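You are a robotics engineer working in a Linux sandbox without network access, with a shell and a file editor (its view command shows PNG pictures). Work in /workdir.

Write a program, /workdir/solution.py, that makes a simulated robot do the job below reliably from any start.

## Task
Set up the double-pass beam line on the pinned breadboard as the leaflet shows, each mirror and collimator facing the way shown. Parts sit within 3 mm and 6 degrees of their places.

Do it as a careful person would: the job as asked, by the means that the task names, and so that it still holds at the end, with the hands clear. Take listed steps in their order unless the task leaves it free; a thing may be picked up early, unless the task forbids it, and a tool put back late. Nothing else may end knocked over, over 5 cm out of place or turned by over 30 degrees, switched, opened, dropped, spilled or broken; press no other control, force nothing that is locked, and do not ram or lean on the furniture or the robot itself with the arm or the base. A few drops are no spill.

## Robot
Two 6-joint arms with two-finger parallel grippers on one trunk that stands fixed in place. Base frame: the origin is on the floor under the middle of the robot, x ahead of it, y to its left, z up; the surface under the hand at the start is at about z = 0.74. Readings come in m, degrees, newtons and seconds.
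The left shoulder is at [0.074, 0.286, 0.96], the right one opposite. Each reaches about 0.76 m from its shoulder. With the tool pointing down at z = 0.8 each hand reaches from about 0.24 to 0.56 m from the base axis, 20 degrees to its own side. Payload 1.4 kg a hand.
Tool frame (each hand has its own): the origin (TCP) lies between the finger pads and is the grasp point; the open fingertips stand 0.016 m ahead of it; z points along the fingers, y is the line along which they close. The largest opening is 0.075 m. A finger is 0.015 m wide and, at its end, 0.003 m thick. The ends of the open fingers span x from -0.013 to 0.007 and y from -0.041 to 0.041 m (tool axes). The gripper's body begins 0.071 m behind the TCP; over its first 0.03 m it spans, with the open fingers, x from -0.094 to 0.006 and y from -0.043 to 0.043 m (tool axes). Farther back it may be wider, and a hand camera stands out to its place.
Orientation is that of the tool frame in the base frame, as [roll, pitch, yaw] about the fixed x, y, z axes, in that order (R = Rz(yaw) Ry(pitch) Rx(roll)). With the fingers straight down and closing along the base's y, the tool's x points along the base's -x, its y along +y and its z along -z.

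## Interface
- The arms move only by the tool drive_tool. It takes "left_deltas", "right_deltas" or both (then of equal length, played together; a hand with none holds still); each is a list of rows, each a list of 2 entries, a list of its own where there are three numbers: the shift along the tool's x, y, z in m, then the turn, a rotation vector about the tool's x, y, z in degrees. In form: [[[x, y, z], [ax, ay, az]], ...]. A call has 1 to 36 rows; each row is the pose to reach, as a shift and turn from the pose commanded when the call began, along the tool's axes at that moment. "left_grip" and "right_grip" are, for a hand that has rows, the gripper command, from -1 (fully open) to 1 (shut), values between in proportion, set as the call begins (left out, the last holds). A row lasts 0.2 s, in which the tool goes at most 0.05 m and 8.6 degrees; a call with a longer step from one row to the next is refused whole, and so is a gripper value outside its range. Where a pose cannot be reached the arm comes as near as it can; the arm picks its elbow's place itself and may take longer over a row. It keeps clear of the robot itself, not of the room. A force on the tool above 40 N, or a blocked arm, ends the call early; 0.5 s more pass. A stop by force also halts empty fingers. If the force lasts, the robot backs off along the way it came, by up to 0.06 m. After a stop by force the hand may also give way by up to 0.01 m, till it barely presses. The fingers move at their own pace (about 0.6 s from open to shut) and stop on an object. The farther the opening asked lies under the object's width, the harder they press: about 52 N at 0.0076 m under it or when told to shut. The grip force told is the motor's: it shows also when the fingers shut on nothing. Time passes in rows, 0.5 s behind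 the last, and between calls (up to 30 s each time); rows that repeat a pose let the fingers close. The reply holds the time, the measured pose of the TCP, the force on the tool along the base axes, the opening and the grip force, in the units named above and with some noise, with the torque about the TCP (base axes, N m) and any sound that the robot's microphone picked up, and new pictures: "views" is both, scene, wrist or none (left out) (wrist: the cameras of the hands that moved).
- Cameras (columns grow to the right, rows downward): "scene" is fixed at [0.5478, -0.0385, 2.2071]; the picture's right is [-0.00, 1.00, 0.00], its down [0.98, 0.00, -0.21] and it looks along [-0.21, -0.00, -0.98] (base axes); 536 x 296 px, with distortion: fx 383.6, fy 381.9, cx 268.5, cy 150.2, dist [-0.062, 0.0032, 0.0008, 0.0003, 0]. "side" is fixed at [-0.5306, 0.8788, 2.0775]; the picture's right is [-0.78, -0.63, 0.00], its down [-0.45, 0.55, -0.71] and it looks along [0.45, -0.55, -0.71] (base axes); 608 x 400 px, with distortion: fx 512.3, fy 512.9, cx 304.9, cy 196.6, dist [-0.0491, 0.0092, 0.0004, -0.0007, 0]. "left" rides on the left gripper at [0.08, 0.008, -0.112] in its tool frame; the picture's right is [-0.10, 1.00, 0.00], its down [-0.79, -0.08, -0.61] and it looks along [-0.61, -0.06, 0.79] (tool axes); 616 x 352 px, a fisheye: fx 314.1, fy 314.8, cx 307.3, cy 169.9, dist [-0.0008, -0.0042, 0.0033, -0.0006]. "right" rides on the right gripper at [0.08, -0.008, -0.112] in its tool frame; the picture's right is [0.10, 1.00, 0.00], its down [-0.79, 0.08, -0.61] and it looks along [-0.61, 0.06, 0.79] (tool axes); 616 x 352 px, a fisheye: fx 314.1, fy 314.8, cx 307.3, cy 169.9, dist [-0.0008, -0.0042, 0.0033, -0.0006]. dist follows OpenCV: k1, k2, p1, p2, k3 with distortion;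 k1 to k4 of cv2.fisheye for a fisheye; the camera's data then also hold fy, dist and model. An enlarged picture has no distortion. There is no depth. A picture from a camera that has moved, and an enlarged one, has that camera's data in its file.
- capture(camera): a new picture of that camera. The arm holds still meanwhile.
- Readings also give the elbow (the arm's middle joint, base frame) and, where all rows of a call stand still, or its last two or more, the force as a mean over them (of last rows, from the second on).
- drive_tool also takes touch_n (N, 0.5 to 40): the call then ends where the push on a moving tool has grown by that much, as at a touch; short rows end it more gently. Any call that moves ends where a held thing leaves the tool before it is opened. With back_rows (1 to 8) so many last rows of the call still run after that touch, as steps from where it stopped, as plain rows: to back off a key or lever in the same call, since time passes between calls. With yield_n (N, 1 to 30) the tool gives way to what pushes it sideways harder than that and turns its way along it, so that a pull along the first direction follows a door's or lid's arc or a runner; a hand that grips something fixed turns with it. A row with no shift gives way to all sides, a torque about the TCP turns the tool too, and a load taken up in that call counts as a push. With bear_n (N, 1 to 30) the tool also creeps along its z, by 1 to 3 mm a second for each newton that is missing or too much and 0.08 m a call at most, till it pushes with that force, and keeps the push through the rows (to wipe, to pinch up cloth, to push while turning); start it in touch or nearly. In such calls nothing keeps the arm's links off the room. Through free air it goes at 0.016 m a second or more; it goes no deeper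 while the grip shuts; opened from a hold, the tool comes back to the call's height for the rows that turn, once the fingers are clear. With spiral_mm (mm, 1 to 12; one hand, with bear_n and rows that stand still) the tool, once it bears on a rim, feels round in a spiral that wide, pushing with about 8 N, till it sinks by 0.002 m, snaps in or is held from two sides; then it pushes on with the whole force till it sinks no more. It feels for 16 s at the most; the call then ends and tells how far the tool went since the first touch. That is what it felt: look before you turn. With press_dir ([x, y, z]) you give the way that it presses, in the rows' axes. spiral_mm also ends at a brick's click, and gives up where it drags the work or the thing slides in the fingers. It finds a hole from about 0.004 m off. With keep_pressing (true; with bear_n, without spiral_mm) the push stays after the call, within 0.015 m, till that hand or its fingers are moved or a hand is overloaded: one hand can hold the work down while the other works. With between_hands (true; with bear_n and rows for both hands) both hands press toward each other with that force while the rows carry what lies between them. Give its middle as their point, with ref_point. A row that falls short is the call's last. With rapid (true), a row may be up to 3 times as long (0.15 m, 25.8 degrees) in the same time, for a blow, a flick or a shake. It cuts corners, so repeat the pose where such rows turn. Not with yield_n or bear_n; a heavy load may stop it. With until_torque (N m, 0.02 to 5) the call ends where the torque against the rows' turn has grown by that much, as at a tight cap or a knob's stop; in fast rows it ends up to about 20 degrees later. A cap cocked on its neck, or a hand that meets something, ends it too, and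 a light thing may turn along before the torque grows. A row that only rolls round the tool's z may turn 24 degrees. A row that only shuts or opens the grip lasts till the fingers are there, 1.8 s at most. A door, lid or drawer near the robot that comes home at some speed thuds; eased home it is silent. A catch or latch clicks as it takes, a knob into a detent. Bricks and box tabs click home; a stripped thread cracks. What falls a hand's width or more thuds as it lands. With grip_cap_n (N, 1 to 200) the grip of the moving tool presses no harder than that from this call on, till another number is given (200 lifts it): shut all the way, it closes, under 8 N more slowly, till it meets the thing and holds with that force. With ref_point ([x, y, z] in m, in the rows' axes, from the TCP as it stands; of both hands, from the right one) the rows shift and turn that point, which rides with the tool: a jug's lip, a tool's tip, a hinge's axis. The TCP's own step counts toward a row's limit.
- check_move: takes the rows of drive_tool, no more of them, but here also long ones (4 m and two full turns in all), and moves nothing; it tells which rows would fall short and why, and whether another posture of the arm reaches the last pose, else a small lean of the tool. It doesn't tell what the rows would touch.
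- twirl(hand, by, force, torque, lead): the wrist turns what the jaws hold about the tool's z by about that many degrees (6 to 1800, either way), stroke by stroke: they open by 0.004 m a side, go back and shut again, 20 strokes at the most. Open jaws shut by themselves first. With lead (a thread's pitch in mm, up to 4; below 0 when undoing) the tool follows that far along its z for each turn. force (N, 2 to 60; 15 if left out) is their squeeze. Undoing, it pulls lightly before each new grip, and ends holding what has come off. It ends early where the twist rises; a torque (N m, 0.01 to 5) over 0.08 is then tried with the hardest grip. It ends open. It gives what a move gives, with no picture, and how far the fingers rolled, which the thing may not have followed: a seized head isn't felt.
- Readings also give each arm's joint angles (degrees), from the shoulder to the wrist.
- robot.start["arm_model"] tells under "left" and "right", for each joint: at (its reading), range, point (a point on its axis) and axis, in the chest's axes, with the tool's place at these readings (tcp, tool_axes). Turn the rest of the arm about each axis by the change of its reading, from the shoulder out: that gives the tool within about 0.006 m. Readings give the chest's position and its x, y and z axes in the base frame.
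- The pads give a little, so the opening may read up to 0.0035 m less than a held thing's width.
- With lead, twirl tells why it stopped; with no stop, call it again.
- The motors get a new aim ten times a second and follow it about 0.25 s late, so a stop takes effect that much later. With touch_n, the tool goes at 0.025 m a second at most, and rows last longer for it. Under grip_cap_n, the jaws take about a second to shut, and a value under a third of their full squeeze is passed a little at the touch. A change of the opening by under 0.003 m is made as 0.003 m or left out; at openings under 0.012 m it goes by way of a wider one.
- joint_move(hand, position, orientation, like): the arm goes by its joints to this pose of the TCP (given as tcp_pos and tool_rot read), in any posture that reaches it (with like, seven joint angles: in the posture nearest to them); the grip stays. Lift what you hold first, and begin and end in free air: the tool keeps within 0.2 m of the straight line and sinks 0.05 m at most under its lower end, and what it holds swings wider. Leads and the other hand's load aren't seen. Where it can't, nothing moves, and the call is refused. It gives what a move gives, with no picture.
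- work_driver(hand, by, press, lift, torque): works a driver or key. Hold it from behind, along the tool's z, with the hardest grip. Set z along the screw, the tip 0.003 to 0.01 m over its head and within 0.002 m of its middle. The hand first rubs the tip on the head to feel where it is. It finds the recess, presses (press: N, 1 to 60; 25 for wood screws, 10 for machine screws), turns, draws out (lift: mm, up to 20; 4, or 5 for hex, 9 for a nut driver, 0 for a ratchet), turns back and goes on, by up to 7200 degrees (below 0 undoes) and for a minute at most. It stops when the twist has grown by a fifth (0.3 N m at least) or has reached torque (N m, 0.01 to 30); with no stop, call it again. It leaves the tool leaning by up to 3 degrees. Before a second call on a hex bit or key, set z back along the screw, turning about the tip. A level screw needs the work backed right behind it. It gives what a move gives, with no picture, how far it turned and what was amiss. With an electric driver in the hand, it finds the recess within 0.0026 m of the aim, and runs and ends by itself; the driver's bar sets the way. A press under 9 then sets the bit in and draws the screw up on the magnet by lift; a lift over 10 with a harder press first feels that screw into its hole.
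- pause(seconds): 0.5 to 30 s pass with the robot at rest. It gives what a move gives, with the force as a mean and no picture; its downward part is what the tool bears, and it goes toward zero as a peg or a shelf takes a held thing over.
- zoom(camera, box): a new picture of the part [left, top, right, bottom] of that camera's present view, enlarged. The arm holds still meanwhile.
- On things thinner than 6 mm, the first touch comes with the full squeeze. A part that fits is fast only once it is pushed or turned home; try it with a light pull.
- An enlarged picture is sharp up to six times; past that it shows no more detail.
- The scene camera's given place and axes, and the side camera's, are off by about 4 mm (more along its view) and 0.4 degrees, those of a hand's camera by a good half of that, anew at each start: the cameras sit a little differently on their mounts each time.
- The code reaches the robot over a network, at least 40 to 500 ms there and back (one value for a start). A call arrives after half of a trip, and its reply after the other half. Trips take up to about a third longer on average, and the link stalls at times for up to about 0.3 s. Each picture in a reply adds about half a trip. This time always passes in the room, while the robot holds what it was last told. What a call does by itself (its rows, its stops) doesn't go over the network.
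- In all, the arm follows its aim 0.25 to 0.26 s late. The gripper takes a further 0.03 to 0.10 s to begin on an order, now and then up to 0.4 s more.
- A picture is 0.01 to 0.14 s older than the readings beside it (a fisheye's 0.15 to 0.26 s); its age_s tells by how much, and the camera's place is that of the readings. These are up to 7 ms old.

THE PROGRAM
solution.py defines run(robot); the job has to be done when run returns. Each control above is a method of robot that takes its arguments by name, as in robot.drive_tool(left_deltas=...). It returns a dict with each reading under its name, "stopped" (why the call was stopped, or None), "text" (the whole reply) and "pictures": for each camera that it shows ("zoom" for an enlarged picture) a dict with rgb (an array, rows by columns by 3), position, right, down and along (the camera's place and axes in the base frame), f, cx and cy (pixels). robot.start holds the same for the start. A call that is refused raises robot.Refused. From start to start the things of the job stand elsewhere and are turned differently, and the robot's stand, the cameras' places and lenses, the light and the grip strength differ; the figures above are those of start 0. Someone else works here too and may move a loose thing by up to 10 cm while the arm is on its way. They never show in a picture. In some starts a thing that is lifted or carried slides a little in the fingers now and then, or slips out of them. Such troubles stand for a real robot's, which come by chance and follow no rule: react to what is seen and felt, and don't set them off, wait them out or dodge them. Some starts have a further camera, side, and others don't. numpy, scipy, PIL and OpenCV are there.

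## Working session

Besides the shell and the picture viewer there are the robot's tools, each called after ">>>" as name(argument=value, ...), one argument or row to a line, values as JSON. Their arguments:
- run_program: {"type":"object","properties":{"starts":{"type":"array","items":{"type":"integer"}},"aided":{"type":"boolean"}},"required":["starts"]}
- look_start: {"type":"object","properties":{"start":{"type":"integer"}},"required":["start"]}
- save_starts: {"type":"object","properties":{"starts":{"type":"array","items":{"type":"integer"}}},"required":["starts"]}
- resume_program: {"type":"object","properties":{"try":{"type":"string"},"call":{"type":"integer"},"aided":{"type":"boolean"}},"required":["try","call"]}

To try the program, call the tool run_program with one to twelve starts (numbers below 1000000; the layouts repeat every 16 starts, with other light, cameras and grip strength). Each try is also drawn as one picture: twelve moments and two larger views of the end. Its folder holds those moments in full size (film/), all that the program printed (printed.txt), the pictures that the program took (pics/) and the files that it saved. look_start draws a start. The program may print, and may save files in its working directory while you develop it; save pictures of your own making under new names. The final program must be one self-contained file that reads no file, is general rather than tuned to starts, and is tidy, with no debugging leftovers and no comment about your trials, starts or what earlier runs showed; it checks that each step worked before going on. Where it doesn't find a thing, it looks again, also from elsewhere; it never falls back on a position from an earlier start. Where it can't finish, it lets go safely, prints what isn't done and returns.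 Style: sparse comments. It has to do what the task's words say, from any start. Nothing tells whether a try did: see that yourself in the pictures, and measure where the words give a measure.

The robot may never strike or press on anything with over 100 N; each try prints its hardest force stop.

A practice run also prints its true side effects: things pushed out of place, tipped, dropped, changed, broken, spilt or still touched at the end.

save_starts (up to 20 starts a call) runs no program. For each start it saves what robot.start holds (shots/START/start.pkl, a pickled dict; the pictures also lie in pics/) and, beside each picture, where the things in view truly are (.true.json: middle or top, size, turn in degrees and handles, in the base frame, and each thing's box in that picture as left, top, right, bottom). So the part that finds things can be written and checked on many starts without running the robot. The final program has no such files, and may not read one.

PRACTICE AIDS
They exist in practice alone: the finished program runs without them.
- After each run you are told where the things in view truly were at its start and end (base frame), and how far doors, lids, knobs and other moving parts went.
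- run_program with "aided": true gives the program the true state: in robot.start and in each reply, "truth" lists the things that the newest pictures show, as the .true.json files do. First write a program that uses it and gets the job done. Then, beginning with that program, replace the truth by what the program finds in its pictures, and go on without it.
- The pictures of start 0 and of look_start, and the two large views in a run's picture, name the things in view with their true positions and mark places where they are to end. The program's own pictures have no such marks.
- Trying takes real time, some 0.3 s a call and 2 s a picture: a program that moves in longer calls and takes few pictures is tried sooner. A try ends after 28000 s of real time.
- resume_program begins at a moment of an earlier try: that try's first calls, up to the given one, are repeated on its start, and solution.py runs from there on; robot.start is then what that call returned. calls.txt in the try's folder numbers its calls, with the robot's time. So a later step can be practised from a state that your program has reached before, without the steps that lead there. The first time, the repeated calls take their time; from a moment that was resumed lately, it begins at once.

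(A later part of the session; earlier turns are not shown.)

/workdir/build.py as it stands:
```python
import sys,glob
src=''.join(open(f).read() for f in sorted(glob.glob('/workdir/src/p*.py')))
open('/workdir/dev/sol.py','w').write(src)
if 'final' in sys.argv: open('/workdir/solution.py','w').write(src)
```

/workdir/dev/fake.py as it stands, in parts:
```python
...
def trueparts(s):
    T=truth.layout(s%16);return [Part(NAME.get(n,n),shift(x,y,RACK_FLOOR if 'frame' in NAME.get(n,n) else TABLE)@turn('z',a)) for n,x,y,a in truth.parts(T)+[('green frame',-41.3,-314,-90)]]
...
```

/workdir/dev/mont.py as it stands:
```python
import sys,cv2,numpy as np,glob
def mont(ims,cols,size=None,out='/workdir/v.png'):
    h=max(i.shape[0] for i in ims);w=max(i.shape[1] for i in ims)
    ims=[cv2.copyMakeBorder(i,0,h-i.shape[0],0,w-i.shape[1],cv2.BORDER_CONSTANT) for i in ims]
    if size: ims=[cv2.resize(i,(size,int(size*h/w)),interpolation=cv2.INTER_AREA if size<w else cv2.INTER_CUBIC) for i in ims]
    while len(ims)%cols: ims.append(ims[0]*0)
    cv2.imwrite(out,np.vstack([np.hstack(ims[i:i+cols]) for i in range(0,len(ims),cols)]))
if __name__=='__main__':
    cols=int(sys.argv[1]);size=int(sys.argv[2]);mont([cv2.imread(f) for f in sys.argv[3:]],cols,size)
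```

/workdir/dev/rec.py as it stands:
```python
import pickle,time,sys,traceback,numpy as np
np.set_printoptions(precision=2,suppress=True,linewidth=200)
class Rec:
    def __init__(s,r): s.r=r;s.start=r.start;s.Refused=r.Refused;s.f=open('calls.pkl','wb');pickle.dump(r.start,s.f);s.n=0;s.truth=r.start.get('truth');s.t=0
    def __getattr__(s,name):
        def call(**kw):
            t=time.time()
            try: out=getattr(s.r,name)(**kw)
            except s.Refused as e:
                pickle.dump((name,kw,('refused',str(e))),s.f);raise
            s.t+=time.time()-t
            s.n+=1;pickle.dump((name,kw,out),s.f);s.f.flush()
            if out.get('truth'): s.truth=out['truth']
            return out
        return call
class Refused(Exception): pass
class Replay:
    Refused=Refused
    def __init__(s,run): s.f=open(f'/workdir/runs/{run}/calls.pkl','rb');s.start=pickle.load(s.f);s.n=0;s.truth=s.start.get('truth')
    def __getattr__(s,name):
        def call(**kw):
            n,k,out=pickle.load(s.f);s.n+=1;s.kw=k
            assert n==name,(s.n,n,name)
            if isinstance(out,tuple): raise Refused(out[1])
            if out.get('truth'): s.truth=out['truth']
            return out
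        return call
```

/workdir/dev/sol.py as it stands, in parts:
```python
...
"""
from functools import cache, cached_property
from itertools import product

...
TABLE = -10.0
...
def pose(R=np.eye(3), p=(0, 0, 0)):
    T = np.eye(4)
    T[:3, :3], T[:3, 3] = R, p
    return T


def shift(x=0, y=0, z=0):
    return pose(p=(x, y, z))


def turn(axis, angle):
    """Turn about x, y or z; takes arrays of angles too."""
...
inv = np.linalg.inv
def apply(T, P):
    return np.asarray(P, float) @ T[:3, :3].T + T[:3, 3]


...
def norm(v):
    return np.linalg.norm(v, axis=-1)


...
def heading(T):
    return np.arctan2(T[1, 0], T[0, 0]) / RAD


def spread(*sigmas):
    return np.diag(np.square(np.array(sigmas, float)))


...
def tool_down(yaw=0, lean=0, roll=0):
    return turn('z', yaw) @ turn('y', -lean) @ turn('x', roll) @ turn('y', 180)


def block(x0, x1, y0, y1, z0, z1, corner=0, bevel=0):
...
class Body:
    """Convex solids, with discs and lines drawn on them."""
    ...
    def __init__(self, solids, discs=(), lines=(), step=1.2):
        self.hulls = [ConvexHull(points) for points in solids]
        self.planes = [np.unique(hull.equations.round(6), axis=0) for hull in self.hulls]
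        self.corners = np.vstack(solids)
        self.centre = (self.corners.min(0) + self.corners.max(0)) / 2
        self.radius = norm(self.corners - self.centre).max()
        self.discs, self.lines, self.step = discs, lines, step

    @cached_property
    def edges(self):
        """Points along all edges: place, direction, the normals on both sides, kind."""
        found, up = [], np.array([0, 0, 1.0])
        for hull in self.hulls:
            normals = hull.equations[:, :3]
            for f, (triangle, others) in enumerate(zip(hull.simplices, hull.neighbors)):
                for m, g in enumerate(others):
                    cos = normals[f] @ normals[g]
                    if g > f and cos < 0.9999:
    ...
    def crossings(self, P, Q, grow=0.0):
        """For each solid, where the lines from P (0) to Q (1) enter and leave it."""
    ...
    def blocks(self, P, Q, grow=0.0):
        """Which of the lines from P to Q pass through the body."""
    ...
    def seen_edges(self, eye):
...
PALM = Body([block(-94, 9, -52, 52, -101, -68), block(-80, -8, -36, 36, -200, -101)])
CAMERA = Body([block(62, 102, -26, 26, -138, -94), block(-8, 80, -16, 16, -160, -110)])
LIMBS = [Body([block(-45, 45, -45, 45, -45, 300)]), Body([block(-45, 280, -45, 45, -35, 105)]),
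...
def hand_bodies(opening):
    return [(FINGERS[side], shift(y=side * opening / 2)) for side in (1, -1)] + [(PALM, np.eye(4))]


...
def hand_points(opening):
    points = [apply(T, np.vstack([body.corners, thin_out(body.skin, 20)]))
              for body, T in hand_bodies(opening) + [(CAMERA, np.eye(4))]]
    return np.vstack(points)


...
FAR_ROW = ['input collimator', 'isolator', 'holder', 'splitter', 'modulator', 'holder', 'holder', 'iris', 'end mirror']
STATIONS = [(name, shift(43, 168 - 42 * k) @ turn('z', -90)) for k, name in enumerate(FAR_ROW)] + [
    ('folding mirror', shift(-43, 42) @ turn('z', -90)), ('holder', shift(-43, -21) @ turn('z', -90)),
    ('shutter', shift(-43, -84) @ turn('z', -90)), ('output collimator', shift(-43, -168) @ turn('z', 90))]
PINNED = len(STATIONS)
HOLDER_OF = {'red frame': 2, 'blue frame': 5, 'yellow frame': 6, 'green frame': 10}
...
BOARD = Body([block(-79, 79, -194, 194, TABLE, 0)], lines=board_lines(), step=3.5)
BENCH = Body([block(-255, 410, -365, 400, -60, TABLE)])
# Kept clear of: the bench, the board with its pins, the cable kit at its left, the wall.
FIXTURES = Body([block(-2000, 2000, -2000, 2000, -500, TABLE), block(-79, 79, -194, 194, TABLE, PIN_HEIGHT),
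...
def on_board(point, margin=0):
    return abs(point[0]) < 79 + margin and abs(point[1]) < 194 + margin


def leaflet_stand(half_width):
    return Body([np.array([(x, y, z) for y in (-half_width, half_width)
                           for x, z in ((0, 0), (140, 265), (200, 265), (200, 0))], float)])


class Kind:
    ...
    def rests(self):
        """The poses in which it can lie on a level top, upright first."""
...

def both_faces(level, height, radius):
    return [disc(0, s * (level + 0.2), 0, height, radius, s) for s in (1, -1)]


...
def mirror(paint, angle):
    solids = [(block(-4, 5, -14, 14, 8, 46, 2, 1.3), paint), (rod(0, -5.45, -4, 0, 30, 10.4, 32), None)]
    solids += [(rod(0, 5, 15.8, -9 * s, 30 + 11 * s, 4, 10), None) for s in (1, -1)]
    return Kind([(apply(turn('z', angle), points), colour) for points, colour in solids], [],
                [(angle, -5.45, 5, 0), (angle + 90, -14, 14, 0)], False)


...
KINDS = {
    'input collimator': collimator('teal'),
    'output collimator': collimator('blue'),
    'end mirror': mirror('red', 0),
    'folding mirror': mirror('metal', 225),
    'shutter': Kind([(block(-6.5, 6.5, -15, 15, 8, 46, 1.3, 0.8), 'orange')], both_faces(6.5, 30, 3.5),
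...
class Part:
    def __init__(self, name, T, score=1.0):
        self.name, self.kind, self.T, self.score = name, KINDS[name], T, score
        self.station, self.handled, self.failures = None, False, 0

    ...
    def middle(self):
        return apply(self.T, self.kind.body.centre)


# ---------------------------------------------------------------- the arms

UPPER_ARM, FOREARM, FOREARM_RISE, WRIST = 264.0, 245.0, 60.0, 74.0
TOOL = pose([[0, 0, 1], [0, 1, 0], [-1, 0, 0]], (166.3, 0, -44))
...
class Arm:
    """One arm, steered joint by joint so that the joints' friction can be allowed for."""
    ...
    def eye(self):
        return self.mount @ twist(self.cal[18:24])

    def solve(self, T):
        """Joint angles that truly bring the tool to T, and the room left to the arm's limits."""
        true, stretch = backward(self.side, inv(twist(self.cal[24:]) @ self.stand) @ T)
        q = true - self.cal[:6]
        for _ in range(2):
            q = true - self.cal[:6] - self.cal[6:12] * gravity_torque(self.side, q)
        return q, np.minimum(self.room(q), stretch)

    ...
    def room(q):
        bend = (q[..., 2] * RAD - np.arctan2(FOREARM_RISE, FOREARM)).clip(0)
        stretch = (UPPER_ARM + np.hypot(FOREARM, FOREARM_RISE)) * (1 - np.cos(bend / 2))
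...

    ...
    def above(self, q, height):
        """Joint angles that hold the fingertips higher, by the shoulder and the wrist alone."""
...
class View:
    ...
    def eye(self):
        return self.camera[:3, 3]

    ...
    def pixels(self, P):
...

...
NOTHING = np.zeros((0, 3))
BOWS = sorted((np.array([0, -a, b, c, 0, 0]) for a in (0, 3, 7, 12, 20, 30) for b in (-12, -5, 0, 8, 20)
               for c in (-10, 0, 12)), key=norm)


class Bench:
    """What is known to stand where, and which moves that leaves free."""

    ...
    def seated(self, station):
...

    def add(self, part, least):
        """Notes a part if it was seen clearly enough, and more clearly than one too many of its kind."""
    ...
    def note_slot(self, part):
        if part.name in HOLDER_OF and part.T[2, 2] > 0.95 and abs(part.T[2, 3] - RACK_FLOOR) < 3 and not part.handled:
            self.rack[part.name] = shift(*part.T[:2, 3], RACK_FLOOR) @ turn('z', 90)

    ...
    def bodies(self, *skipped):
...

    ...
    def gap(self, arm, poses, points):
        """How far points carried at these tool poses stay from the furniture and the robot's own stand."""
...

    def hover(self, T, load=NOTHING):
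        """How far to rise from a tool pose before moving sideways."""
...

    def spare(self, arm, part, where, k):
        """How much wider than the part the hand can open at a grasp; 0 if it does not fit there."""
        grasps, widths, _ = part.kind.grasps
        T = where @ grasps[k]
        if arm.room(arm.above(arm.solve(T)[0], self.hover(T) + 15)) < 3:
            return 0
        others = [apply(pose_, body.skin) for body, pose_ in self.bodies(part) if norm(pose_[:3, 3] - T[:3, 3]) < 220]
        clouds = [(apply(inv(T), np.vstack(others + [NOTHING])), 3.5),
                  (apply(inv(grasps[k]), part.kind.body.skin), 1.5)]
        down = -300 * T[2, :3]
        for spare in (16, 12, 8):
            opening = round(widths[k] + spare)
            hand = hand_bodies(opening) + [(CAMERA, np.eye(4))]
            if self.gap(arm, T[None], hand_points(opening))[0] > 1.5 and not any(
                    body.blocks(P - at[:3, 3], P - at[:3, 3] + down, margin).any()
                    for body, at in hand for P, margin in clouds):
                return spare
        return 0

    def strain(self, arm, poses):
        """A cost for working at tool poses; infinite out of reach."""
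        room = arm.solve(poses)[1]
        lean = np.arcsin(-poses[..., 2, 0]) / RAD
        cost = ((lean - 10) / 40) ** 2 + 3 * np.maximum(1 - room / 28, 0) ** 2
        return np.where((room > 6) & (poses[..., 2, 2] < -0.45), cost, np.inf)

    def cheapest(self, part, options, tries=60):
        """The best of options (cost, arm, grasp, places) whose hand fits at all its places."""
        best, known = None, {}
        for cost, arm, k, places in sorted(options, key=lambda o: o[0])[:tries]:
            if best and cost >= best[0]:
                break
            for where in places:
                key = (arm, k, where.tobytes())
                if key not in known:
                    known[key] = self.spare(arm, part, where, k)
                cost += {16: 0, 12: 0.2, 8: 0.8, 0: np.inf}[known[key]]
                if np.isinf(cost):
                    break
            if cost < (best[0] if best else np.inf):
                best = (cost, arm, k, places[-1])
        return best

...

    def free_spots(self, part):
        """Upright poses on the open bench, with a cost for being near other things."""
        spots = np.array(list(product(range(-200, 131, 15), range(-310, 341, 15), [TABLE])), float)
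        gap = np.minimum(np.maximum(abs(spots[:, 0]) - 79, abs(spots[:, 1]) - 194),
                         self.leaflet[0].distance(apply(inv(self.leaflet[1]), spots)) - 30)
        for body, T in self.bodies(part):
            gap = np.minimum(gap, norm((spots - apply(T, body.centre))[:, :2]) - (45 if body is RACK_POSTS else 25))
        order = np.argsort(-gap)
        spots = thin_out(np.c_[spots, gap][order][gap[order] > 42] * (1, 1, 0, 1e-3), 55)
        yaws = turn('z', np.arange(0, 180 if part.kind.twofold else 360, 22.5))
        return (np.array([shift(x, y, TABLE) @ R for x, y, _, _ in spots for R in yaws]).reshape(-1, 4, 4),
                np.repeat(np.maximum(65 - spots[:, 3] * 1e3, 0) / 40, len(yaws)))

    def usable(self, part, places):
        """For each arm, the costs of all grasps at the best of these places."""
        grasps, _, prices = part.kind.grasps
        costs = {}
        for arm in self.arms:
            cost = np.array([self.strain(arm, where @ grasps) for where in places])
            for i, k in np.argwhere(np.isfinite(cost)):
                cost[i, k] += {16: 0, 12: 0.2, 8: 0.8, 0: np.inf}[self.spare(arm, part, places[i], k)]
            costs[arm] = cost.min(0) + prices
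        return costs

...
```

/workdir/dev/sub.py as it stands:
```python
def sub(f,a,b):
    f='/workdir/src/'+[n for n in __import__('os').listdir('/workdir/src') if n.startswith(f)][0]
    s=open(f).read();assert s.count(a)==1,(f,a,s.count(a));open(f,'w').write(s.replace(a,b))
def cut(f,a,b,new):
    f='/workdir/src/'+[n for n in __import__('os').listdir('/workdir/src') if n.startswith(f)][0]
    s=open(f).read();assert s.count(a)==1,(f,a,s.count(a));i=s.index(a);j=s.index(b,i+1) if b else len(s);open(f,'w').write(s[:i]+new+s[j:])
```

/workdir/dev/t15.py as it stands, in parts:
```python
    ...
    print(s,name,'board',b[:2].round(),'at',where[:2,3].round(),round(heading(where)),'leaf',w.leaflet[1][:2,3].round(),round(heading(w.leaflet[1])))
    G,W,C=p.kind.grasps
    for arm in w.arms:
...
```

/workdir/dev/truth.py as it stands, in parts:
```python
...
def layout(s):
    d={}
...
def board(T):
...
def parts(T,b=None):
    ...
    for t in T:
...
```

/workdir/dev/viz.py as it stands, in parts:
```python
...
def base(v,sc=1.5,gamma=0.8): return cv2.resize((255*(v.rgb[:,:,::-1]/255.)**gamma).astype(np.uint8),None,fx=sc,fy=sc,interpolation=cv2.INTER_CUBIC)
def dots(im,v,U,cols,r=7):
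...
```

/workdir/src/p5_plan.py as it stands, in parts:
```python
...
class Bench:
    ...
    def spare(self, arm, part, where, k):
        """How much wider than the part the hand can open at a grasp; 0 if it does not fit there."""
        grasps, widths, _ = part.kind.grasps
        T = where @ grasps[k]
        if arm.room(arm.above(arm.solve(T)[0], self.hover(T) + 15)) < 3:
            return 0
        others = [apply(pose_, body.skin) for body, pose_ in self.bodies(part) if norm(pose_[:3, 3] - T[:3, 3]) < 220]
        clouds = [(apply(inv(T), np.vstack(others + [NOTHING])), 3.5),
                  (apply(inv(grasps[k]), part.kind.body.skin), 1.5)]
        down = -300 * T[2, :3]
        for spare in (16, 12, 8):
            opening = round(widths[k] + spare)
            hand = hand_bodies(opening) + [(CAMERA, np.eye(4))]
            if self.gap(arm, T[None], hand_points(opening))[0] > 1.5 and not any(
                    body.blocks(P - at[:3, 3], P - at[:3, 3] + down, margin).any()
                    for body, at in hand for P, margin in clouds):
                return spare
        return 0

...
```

>>> run_program(
  starts=[0],
)

```text
start 0: the program ran to its end; ended at 166 s after 74 calls; force stops 0; side effects: none; picture: runs/014_start0/film.png
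truly, at the start (base frame, m): input collimator middle [0.378, 0.308, 0.763], turned 151.0 degrees; isolator middle [0.306, 0.056, 0.762], turned -73.0 degrees; splitter block middle [0.293, 0.169, 0.762], turned 0.0 degrees; modulator middle [0.245, -0.396, 0.766], turned -67.0 degrees; iris mount middle [0.57, 0.077, 0.767], turned -5.0 degrees; end mirror middle [0.472, 0.277, 0.763], turned -162.0 degrees; folding mirror middle [0.329, -0.214, 0.763], turned 61.0 degrees; shutter block middle [0.235, -0.036, 0.763], turned -138.0 degrees; output collimator middle [0.319, -0.357, 0.763], turned 174.0 degrees; slotted holder middle [0.385, 0.176, 0.757], turned -15.0 degrees; slotted holder middle [0.467, 0.196, 0.757], turned -153.0 degrees; slotted holder middle [0.246, 0.275, 0.757], turned -73.0 degrees; slotted holder middle [0.277, -0.095, 0.757], turned 80.0 degrees; half-wave plate middle [0.489, -0.374, 0.77], turned -90.0 degrees; framed lens middle [0.489, -0.326, 0.77], turned -90.0 degrees; quarter-wave plate middle [0.417, -0.326, 0.77], turned -90.0 degrees
truly, at the end (base frame, m): input collimator middle [0.378, 0.308, 0.763], turned 151.0 degrees; isolator middle [0.306, 0.056, 0.762], turned -73.0 degrees; splitter block middle [0.293, 0.169, 0.762], turned 0.0 degrees; modulator middle [0.245, -0.396, 0.766], turned -67.0 degrees; iris mount middle [0.57, 0.077, 0.767], turned -5.0 degrees; end mirror middle [0.472, 0.277, 0.763], turned -162.0 degrees; folding mirror middle [0.329, -0.214, 0.763], turned 61.0 degrees; shutter block middle [0.235, -0.036, 0.763], turned -138.0 degrees; output collimator middle [0.319, -0.357, 0.763], turned 174.0 degrees; slotted holder middle [0.385, 0.176, 0.757], turned -15.0 degrees; slotted holder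 middle [0.467, 0.196, 0.757], turned -153.0 degrees; slotted holder middle [0.246, 0.275, 0.757], turned -73.0 degrees; slotted holder middle [0.277, -0.095, 0.757], turned 80.0 degrees; half-wave plate middle [0.489, -0.374, 0.77], turned -90.0 degrees; framed lens middle [0.489, -0.326, 0.77], turned -90.0 degrees; quarter-wave plate middle [0.417, -0.326, 0.77], turned -90.0 degrees
```

```bash
cd /workdir/dev; cut -c1-150 ../runs/014_start0/log.txt; cat > t16.py <<'E'
from viz import *
import pickle
ims=[]
for rgb,f,m,cam,T in pickle.load(open('../runs/014_start0/hand.pkl','rb')):
    v=View(dict(rgb=rgb,f=f,cx=m[0],cy=m[1]),cam,[]);im=base(v,1.8,0.6)
    for b,at in hand_bodies(75)+[(CAMERA,np.eye(4))]:
        P=b.seen_edges(apply(inv(T@at),v.eye))[0][::3];dots(im,v,v.pixels(apply(T@at,P)),[(0,255,0)]*len(P),6)
    ims.append(im)
mont(ims,2)
E
python3 t16.py
```

```text
60 12 model low 11.2 tcp [128.88 -97.29  52.29] tilt 59.8 [ 0.06 -0.06  0.32 -0.09  0.13 -0.09]
60 9 model low 9.0 tcp [128.77 -99.01  49.21] tilt 59.5 [-0.14 -0.18  0.19  0.51  0.04 -0.04]
60 6 model low 6.4 tcp [129.9  -97.12  47.01] tilt 59.7 [-0.02 -0.06 -0.09  0.44 -0.08 -0.01]
60 3 model low 2.6 tcp [129.41 -96.86  43.36] tilt 59.7 [ 0.06 -0.01  0.04  0.24  0.12  0.28]
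60 0 model low 0.3 tcp [128.78 -96.06  40.77] tilt 59.6 [ 0.18 -0.15  0.05  0.52  0.12 -0.07]
60 -3 model low -2.8 tcp [129.82 -96.72  38.21] tilt 59.8 [ 0.11 -0.07 -0.01  0.27  0.23  0.08]
60 -6 model low -5.1 tcp [129.44 -97.86  35.21] tilt 59.5 [-0.01 -0.22 -0.08  0.82  0.09 -0.2 ]
60 -9 model low -9.3 tcp [128.74 -97.42  30.7 ] tilt 59.4 [ 0.02 -0.06  0.    0.67  0.04  0.03]
60 -12 model low -11.7 tcp [128.41 -97.98  28.39] tilt 59.4 [-0.   -0.23  0.14  0.73  0.03 -0.34]
60 -15 model low -14.3 tcp [129.69 -96.36  26.49] tilt 59.7 [ 0.   -0.16 -0.05  0.48 -0.23  0.15]
60 -18 model low -15.5 tcp [128.75 -95.9   24.92] tilt 59.6 [ 0.14 -0.53  0.11  0.83 -0.07  0.01]
60 -21 model low -15.6 tcp [128.83 -95.79  24.82] tilt 59.6 [ 0.15 -1.03  0.14  1.3  -0.06  0.01]
60 -24 model low -15.7 tcp [129.17 -96.46  24.62] tilt 59.6 [ 0.05 -1.5   0.17  1.74 -0.14 -0.03]
60 -27 model low -16.3 tcp [129.01 -95.68  24.11] tilt 59.6 [ 0.18 -1.93  0.22  2.14  0.06  0.08]
60 -30 model low -16.4 tcp [129.19 -95.86  23.78] tilt 59.5 [-0.   -2.43  0.22  2.7  -0.49 -0.09]
72 12 model low 12.8 tcp [119.14 -98.36  81.1 ] tilt 72.1 [ 0.06 -0.13  0.02 -0.04 -0.06 -0.19]
72 9 model low 9.1 tcp [118.86 -98.59  76.96] tilt 71.9 [ 0.08 -0.05 -0.02  0.14  0.06 -0.16]
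72 6 model low 5.4 tcp [119.25 -99.13  73.78] tilt 72.2 [-0.1   0.14  0.08 -0.41 -0.25  0.06]
72 3 model low 3.6 tcp [119.35 -97.93  72.16] tilt 72.3 [ 0.08 -0.04  0.01 -0.25 -0.14 -0.26]
72 0 model low 0.5 tcp [119.66 -98.93  69.44] tilt 72.4 [-0.06 -0.03  0.07 -0.45 -0.13  0.18]
72 -3 model low -3.5 tcp [119.59 -99.06  65.19] tilt 72.3 [ 0.    0.16  0.01 -0.47  0.02 -0.24]
72 -6 model low -6.1 tcp [120.04 -98.92  62.95] tilt 72.5 [-0.06  0.17  0.01 -0.69 -0.16 -0.18]
72 -9 model low -9.4 tcp [119.13 -99.3   58.81] tilt 72.1 [-0.04  0.07  0.04 -0.19  0.01  0.16]
72 -12 model low -9.6 tcp [119.52 -98.81  59.17] tilt 72.4 [ 0.01 -0.4   0.12 -0.09 -0.01 -0.09]
72 -15 model low -9.7 tcp [119.52 -98.86  58.9 ] tilt 72.3 [-0.   -0.97  0.19  0.46 -0.02 -0.09]
72 -18 model low -10.1 tcp [119.66 -98.84  58.77] tilt 72.4 [ 0.04 -1.48  0.29  0.79  0.13 -0.09]
72 -21 model low -10.2 tcp [119.77 -98.58  58.64] tilt 72.4 [-0.03 -2.05  0.36  1.27 -0.16 -0.08]
72 -24 model low -10.5 tcp [119.87 -98.84  58.33] tilt 72.4 [-0.06 -2.59  0.46  1.72 -0.17 -0.15]
72 -27 model low -10.7 tcp [119.84 -98.56  58.12] tilt 72.4 [-0.01 -3.15  0.57  2.18 -0.11 -0.23]
72 -30 model low -10.9 tcp [120.05 -98.71  57.91] tilt 72.4 [-0.03 -3.7   0.65  2.64 -0.12 -0.27]
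```

View /workdir/v.png

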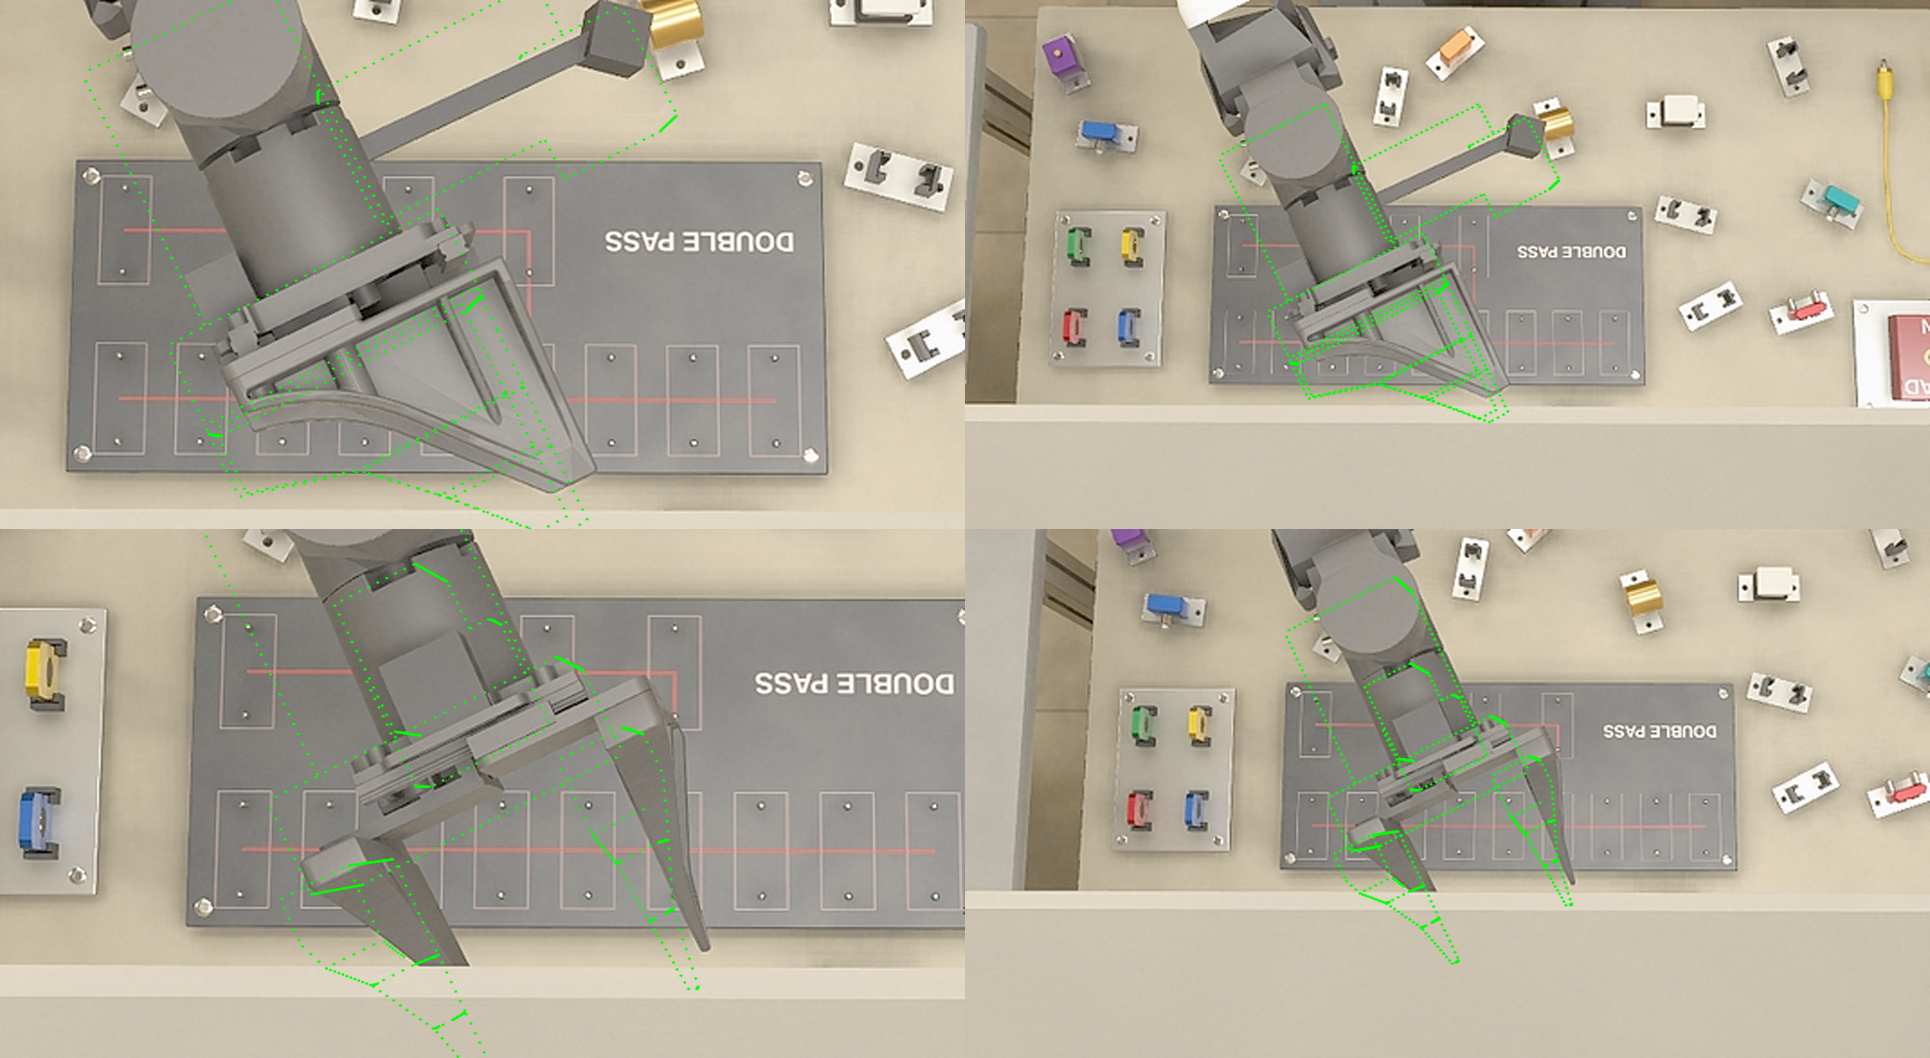

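```bash
cd /workdir/dev; python3 -c "
from mont import *
import pickle
ims=[cv2.imread('../start0/pics/000_side.png')]+[cv2.imread(f'../shots/{s}/pics/000_scene.png') for s in (1,2,3,4,5,8,10,12)]
mont(ims,3)
for s in range(16): print(s,np.round(pickle.load(open(f'../shots/{s}/start.pkl','rb'))['pictures']['scene']['position'],2),end=' ')
"
```

```text
0 [ 0.55 -0.04  2.21] 1 [0.71 0.06 1.73] 2 [ 0.23 -0.12  1.85] 3 [ 0.54 -0.29  2.08] 4 [0.72 0.01 1.75] 5 [0.24 0.22 1.78] 6 [0.32 0.23 1.76] 7 [ 0.66 -0.01  1.72] 8 [ 0.36 -0.24  1.79] 9 [0.15 0.18 2.14] 10 [ 0.47 -0.13  2.14] 11 [ 0.15 -0.28  1.81] 12 [0.59 0.12 1.76] 13 [0.25 0.14 1.81] 14 [ 0.06 -0.44  2.1 ] 15 [ 0.22 -0.21  1.82] 
```

View /workdir/v.png

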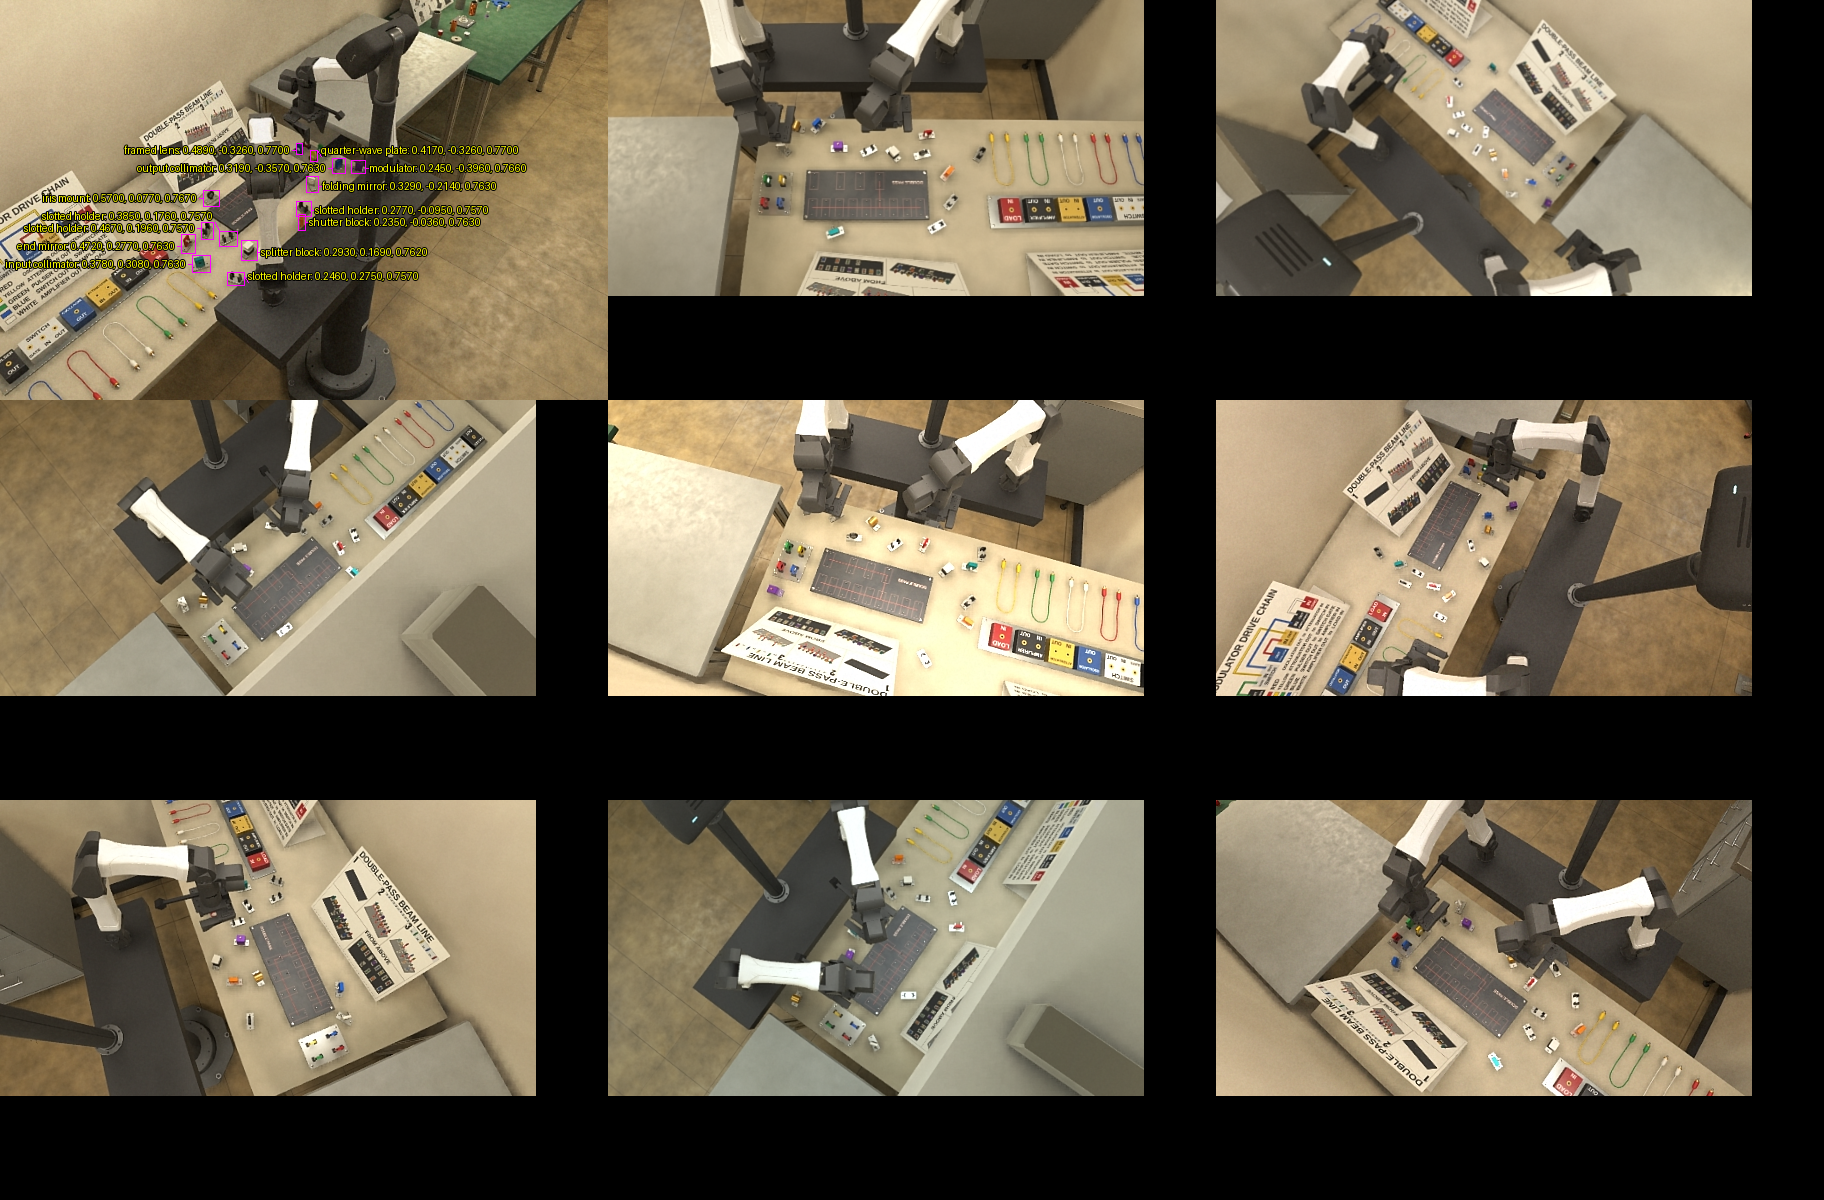

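```bash
cd /workdir/dev; export OMP_NUM_THREADS=1 OPENBLAS_NUM_THREADS=1; cat > e1.py <<'E'
from sub import *
sub('p2',"CAMERA = Body([block(62, 102, -26, 26, -138, -94), block(-8, 80, -16, 16, -160, -110)])",
"""CAMERA = Body([apply(shift(86, 0, -128) @ turn('y', -37.6), block(-13, 13, -23, 23, -13, 13)),
               block(-14, 80, -16, 16, -140, -120)])""")
sub('p2',"BENCH = Body([block(-255, 410, -365, 400, -60, TABLE)])\n","")
cut('p2',"    @cached_property\n    def grasps(self):","def both_faces",'''    @cache
    def grasps(self, rest):
        """Tool poses in the part's frame that suit this rest and the upright one, the widths held, and costs."""
        grid = np.arange(-50.0, 51)
        x, z = np.meshgrid(grid, grid)
        inside = np.minimum(np.minimum(7.5 - x, 16 - z), (x + 5 + 0.93 * (16 - z)) * 0.73)
        pad, bulk = np.float32([(inside > (0 if rest else 2)) & (z > -14), inside > -3])
        depth = bulk * np.float32(1 + np.maximum(2 - z, 0) ** 2 / 30)

        def headroom(T, width):
            return apply(T, hand_points(round(width)))[:, 2].min() + T[2, 0] * x + T[2, 2] * z

        found = []
        for direction, low, high, price in self.pinches:
            A, width = turn('z', direction - 90) @ shift(0, (low + high) / 2, 25), high - low
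            P, Q = (apply(A, np.stack([x, 0 * x + y, z], -1)) for y in (-50, 50))
            spans = list(self.body.crossings(P, Q))
            front = np.max([np.where(a < b, 50 - 100 * a, -50) for a, b in spans], 0) - width / 2
            back = np.max([np.where(a < b, 100 * b - 50, -50) for a, b in spans], 0) - width / 2
            maps = np.float32([(abs(front) < 0.35) & (abs(back) < 0.35), np.maximum(front, back) > 0.5,
                               np.maximum(front, back) > -width / 2])
            for yaw, lean in product((0, 180), range(-175, 181, 5)):
                R = tool_down(yaw, lean)
                if (self.rests[rest] @ A @ R)[2, 2] > -0.35:
                    continue
                M = R[:3:2, :3:2]
                face, knobs, matter = (cv2.warpAffine(m, np.c_[M, 50 - M @ (50, 50)], (101, 101),
                                                      flags=cv2.INTER_LINEAR | cv2.WARP_INVERSE_MAP) for m in maps)
                area, struck, covered = (cv2.filter2D(m, -1, k, borderType=cv2.BORDER_CONSTANT)
                                         for m, k in ((face, pad), (knobs, bulk), (matter, depth)))
                cost = 2 * (1 - np.minimum(area, 160) / 160) ** 2 + covered / 900 + 0.004 * abs(x)
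                if abs(lean) < 70:
                    cost += 0.12 * np.maximum(16 - headroom(A @ R, width), 0)
                floored = headroom(self.rests[rest] @ A @ R, width + 16) < 1
                cost[(struck > 0.5) | (area < 20) | (covered > 1200) | floored] = np.inf
                i = np.unravel_index(cost.argmin(), cost.shape)
                if np.isfinite(cost[i]):
                    found.append((A @ R @ shift(x[i], 0, z[i]), width, cost[i] + price))
        return [np.array(column) for column in zip(*found)] or [np.zeros((0, 4, 4)), np.zeros(0), np.zeros(0)]


''')
sub('p2',"[(angle, -5.45, 5, 0), (angle + 90, -14, 14, 0)]","[(angle, -5.45, 5, 0.6), (angle + 90, -14, 14, 0)]")
sub('p2',"""        return apply(self.T, self.kind.body.centre)
""","""        return apply(self.T, self.kind.body.centre)

    @property
    def grasps(self):
        return self.kind.grasps(int(np.argmax([rest[2, :3] @ self.T[2, :3] for rest in self.kind.rests])))
""")
E
python3 e1.py; sed -i 's/part\.kind\.grasps/part.grasps/' ../src/p5_plan.py t6.py; sed -i 's/p\.kind\.grasps/p.grasps/' t15.py;  python3 ../build.py; (python3 t6.py 5 6 8 0 1 2 3 4 > o1.txt 2>&1 &) ; python3 t6.py 9 15 7 10 11 12 13 14 | cut -c1-400; sleep 20; cut -c1-400 o1.txt
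```

```text
9 [558. -60.] 20 carries 13 s VIA input co l5; VIA holder l2; VIA end mirr l4
15 [508. -10.] 17 carries 3 s STUCK [('input collimator', 0, [716.0, 211.0], -58)]
7 [ 458. -110.] 17 carries 3 s 
10 [408.  40.] 17 carries 5 s STUCK [('end mirror', 8, [542.0, 278.0], 121)]
11 [508.  90.] 19 carries 5 s VIA end mirr l3; VIA red fram r2
12 [458. -60.] 17 carries 3 s 
13 [ 508. -110.] 18 carries 3 s VIA end mirr l2
14 [ 458. -110.] 18 carries 4 s VIA end mirr l2
5 [558. -60.] 21 carries 14 s VIA input co l3; VIA holder l2; VIA iris l2; VIA end mirr l4
6 [608. -60.] 18 carries 3 s VIA end mirr l5; STUCK [('isolator', 1, [727.0, 93.0], 106)]
8 [558.  40.] 19 carries 5 s VIA input co l1; VIA end mirr l4; STUCK [('output collimator', 12, [682.0, -98.0], -23)]
0 [458. -60.] 18 carries 4 s VIA end mirr l2
1 [508.  40.] 19 carries 4 s VIA input co r3; VIA end mirr l2
2 [558. -10.] 19 carries 3 s VIA input co l3; VIA end mirr l4
3 [ 458. -110.] 17 carries 2 s 
4 [508. -60.] 17 carries 3 s 
```

```bash
cd /workdir/dev; export OMP_NUM_THREADS=1 OPENBLAS_NUM_THREADS=1; cat > e2.py <<'E'
from sub import *
sub('p1',"from functools import cache, cached_property\n","from collections import namedtuple\nfrom functools import cache, cached_property\n")
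sub('p5',"""               for c in (-10, 0, 12)), key=norm)
""","""               for c in (-10, 0, 12)), key=norm)
ORDER = [range(len(FAR_ROW)), range(len(FAR_ROW), PINNED), range(PINNED, len(STATIONS))]
# A grasp with a skew comes down askew and turns the part as it closes.
Carry = namedtuple('Carry', 'cost arm part grasp width goal station skew', defaults=(None, 0))
""")
cut('p5',"    def spare(self","    def strain(self",'''    def spare(self, arm, part, where, grasp, width, skew=0):
        """How much wider than the part the hand can open at a grasp; 0 if it does not fit there."""
        T = turned(where, skew) @ grasp
        if arm.room(arm.above(arm.solve(T)[0], self.hover(T) + 15)) < 3:
            return 0
        others = [apply(at, body.skin) for body, at in self.bodies(part) if norm(at[:3, 3] - T[:3, 3]) < 220]
        clouds = [(apply(inv(T), np.vstack(others + [NOTHING])), 3.5), (apply(inv(T) @ where, part.kind.body.skin), 1.5)]
        down = -300 * T[2, :3]
        for spare in (32, 24) if skew else (16, 12, 8):
            opening = round(width + spare)
            hand = hand_bodies(opening) + [(CAMERA, np.eye(4))]
            if self.gap(arm, T[None], hand_points(opening))[0] > 0.5 and not any(
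                    body.blocks(P - at[:3, 3], P - at[:3, 3] + down, margin).any()
                    for body, at in hand for P, margin in clouds):
                return spare
        return 0

    def tightness(self, *args):
        spare = self.spare(*args)
        return max(16 - spare, 0) ** 2 / 80 if spare else np.inf

''')
cut('p5',"    def cheapest(self","    def free_spots(self",'''    def cheapest(self, carries, tries):
        """The best of these carries whose hand fits where it lets go."""
        best = None
        for carry in sorted(carries, key=lambda carry: carry.cost)[:tries]:
            if best and carry.cost >= best.cost:
                break
            cost = carry.cost + self.tightness(carry.arm, carry.part, carry.goal, carry.grasp, carry.width)
            if cost < (best.cost if best else np.inf):
                best = carry._replace(cost=cost)
        return best

    def usable(self, part, places, skew=0):
        """For each arm, the costs of all grasps at the best of these places."""
        grasps, widths, _ = part.grasps
        costs = {}
        for arm in self.arms:
            cost = np.array([self.strain(arm, turned(where, skew) @ grasps) for where in places])
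            for i, k in np.argwhere(np.isfinite(cost)):
                cost[i, k] += self.tightness(arm, part, places[i], grasps[k], widths[k], skew)
            costs[arm] = cost.min(0)
        return costs

    def direct(self, part, station):
        grasps, widths, prices = part.grasps
        carries = []
        for arm, goal in product(self.arms, self.goals(station)):
            cost = prices + 0.5 * self.strain(arm, part.T @ grasps) + self.strain(arm, goal @ grasps)
            for k in np.argsort(cost)[:20]:
                if np.isfinite(cost[k]):
                    total = cost[k] + self.tightness(arm, part, part.T, grasps[k], widths[k]) + part.dislike(arm, grasps[k])
                    carries += [Carry(total, arm, part, grasps[k], widths[k], goal, station)] * int(np.isfinite(total))
        return self.cheapest(carries, 80)

''')
cut('p5',"    def usable(self, part, places):",None,'''    def detour(self, part, station):
        """The first of two or more carries, to a spot on the bench from which the station is easier."""
        spots, crowding = self.free_spots(part)
        upright = Part(part.name, np.eye(4))
        grasps, _, prices = upright.grasps
        onward = np.full(len(spots), 20.0)
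        self.parts.remove(part)
        for arm, cost in self.usable(upright, self.goals(station)).items():
            for k in np.flatnonzero(np.isfinite(cost)):
                onward = np.minimum(onward, cost[k] + prices[k] + self.strain(arm, spots @ grasps[k]))
        self.parts.append(part)
        way = norm(spots[:, :2, 3] - part.T[:2, 3]) + norm(spots[:, :2, 3] - STATIONS[station][1][:2, 3])
        grasps, widths, prices = part.grasps
        for skews in ((0,), (15, -15), (30, -30)):
            carries = []
            for skew in skews:
                for arm, cost in self.usable(part, [part.T], skew).items():
                    for k in np.flatnonzero(np.isfinite(cost)):
                        total = 0.5 * (cost[k] + prices[k] + self.strain(arm, spots @ grasps[k]))
                        total += onward + crowding + way / 600 + part.dislike(arm, grasps[k])
                        carries += [Carry(total[i], arm, part, grasps[k], widths[k], spots[i], None, skew)
                                    for i in np.argsort(total)[:25] if np.isfinite(total[i])]
            if best := self.cheapest(carries, 200):
                return best

    def walled_in(self, part):
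        """Whether the part would be hard to get at with the board filled."""
        ghosts = [Part(*STATIONS[k]) for k in range(PINNED) if not self.seated(k)]
        self.parts += ghosts
        costs = self.usable(part, [part.T])
        del self.parts[len(self.parts) - len(ghosts):]
        return min(cost.min(initial=np.inf) for cost in costs.values()) > 3

    def next_carry(self):
        """Parts behind the board come forward first; then the far row, the near row and the frames go on."""
        loose = [part for part in self.parts if part.station is None and part.carries < 7]
        wanted = [[(part, k) for k in group for part in loose if part.name == STATIONS[k][0] and not self.seated(k)
                   and (k < PINNED or self.seated(HOLDER_OF[part.name]))] for group in ORDER]
        for part, station in dict(wanted[0] + wanted[1]).items():
            if part.middle[0] > 60 and not part.carries and self.walled_in(part):
                if carry := self.detour(part, station):
                    return carry
        for pairs in wanted:
            carries = [carry for pair in pairs if (carry := self.direct(*pair))]
            best = min(carries, key=lambda carry: carry.cost, default=None)
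            if best and best.cost > 4:
                other = self.detour(best.part, best.station)
                return other if other and other.cost + 1 < best.cost else best
            if best := best or next(filter(None, (self.detour(*pair) for pair in pairs)), None):
                return best

    def goals(self, station):
        name, T = STATIONS[station]
        return [T, T @ turn('z', 180)] if KINDS[name].twofold else [T]
''')
sub('p1',"def spread(","""def turned(T, angle):
    \"\"\"A pose turned on the spot about the vertical.\"\"\"
    return pose(turn('z', angle)[:3, :3] @ T[:3, :3], T[:3, 3])


def spread(""")
sub('p2',"self.station, self.handled, self.failures = None, False, 0","self.station, self.carries, self.failures = None, 0, []")
sub('p2',"""    @property
    def grasps(self):""","""    def dislike(self, arm, grasp):
        \"\"\"A cost for grasps like those that have failed.\"\"\"
        return sum(1 + 1.5 * (other is arm) for other, tried in self.failures if tried[:3, 2] @ grasp[:3, 2] > 0.97)

    @property
    def grasps(self):""")
sub('p5'," and not part.handled:"," and not on_board(part.middle):")
E
python3 e2.py; python3 ../build.py; cat > t6.py <<'E'
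from fake import *
import sys
LEAF={**pickle.load(open('leaf0.pkl','rb')),**pickle.load(open('leaf1.pkl','rb')),0:shift(185,-20,TABLE),10:shift(185,-20,TABLE)}
def world(s):
    class R: start=pickle.load(open(f'../shots/{s}/start.pkl','rb'))
    b=truth.board(truth.layout(s));arms=[Arm(R,n,shift(*-b)) for n in('right','left')];w=Bench(arms)
    for p in trueparts(s): w.add(p,0)
    w.leaflet=(leaflet_stand(215),LEAF[s]);return w,b
def desc(c):
    T=c.goal@c.grasp;S=turned(c.part.T,c.skew)@c.grasp
    return f"{c.part.name[:8]}>{c.station} {c.arm.name[0]} c{c.cost:.1f} tilt{np.degrees(np.arccos(-S[2,2])):.0f}/{np.degrees(np.arccos(-T[2,2])):.0f} w{c.width:.0f} room{c.arm.solve(S)[1]:.0f}/{c.arm.solve(T)[1]:.0f}"+(f' skew{c.skew}' if c.skew else '')
if __name__=='__main__':
  for s in map(int,sys.argv[1:]):
    w,b=world(s);t=time.time();n=0;out=[]
    while c:=w.next_carry():
        n+=1
        if c.cost>4 or c.station is None: out.append(desc(c))
        c.part.T=c.goal;c.part.station=c.station;c.part.carries+=1
    print(s,b[:2].round(),n,'carries',round(time.time()-t),'s','; '.join(out),'LEFT',[(p.name,(p.T[:2,3]+b[:2]).round().tolist(),round(heading(p.T))) for p in w.parts if p.station is None],flush=True)
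E
(python3 t6.py 5 6 8 0 1 2 3 4 > o1.txt 2>&1 &) ; python3 t6.py 9 15 7 10 11 12 13 14 | cut -c1-600; sleep 30; cut -c1-600 o1.txt
```

```text
9 [558. -60.] 21 carries 18 s modulato>None r c2.8 tilt40/40 w30 room32/43; input co>None l c3.5 tilt60/60 w30 room18/51; holder>None l c1.9 tilt10/10 w14 room71/55; end mirr>None l c3.6 tilt10/10 w28 room68/40 LEFT []
15 [508. -10.] 18 carries 17 s input co>None l c3.0 tilt55/55 w14 room18/75 LEFT []
7 [ 458. -110.] 17 carries 23 s  LEFT []
10 [408.  40.] 18 carries 32 s end mirr>None l c2.1 tilt10/10 w28 room39/72 skew-30 LEFT []
11 [508.  90.] 19 carries 28 s end mirr>None l c2.7 tilt10/10 w28 room90/61; red fram>None r c1.5 tilt10/10 w6 room52/81 LEFT []
12 [458. -60.] 17 carries 27 s  LEFT []
13 [ 508. -110.] 18 carries 20 s end mirr>None l c1.9 tilt10/10 w28 room74/79 LEFT []
14 [ 458. -110.] 18 carries 25 s end mirr>None l c1.9 tilt10/10 w28 room87/78 LEFT []
5 [558. -60.] 21 carries 22 s holder>None l c2.8 tilt55/55 w14 room23/37 skew30; input co>None l c2.4 tilt35/35 w30 room30/80; iris>None l c1.8 tilt15/15 w7 room33/93; end mirr>None l c3.5 tilt10/10 w28 room69/60 LEFT []
6 [608. -60.] 19 carries 6 s isolator>None l c4.0 tilt55/55 w28 room15/39 skew-15; end mirr>None l c5.1 tilt10/10 w28 room68/31 LEFT []
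8 [558.  40.] 21 carries 13 s output c>None r c3.0 tilt55/55 w30 room16/30; input co>None l c1.3 tilt10/10 w14 room67/33; end mirr>None l c4.1 tilt10/10 w28 room53/89; red fram>None r c1.8 tilt15/15 w6 room30/82 LEFT []
0 [458. -60.] 19 carries 25 s iris>None l c2.8 tilt40/40 w7 room9/71; end mirr>None l c2.0 tilt10/10 w28 room78/78 LEFT []
1 [508.  40.] 19 carries 19 s input co>None r c2.2 tilt35/35 w30 room23/26; end mirr>None l c2.0 tilt10/10 w28 room47/57 LEFT []
2 [558. -10.] 19 carries 10 s input co>None l c2.1 tilt45/45 w30 room34/58; end mirr>None l c3.6 tilt10/10 w28 room83/37 LEFT []
3 [ 458. -110.] 17 carries 26 s  LEFT []
4 [508. -60.] 17 carries 17 s  LEFT []
```

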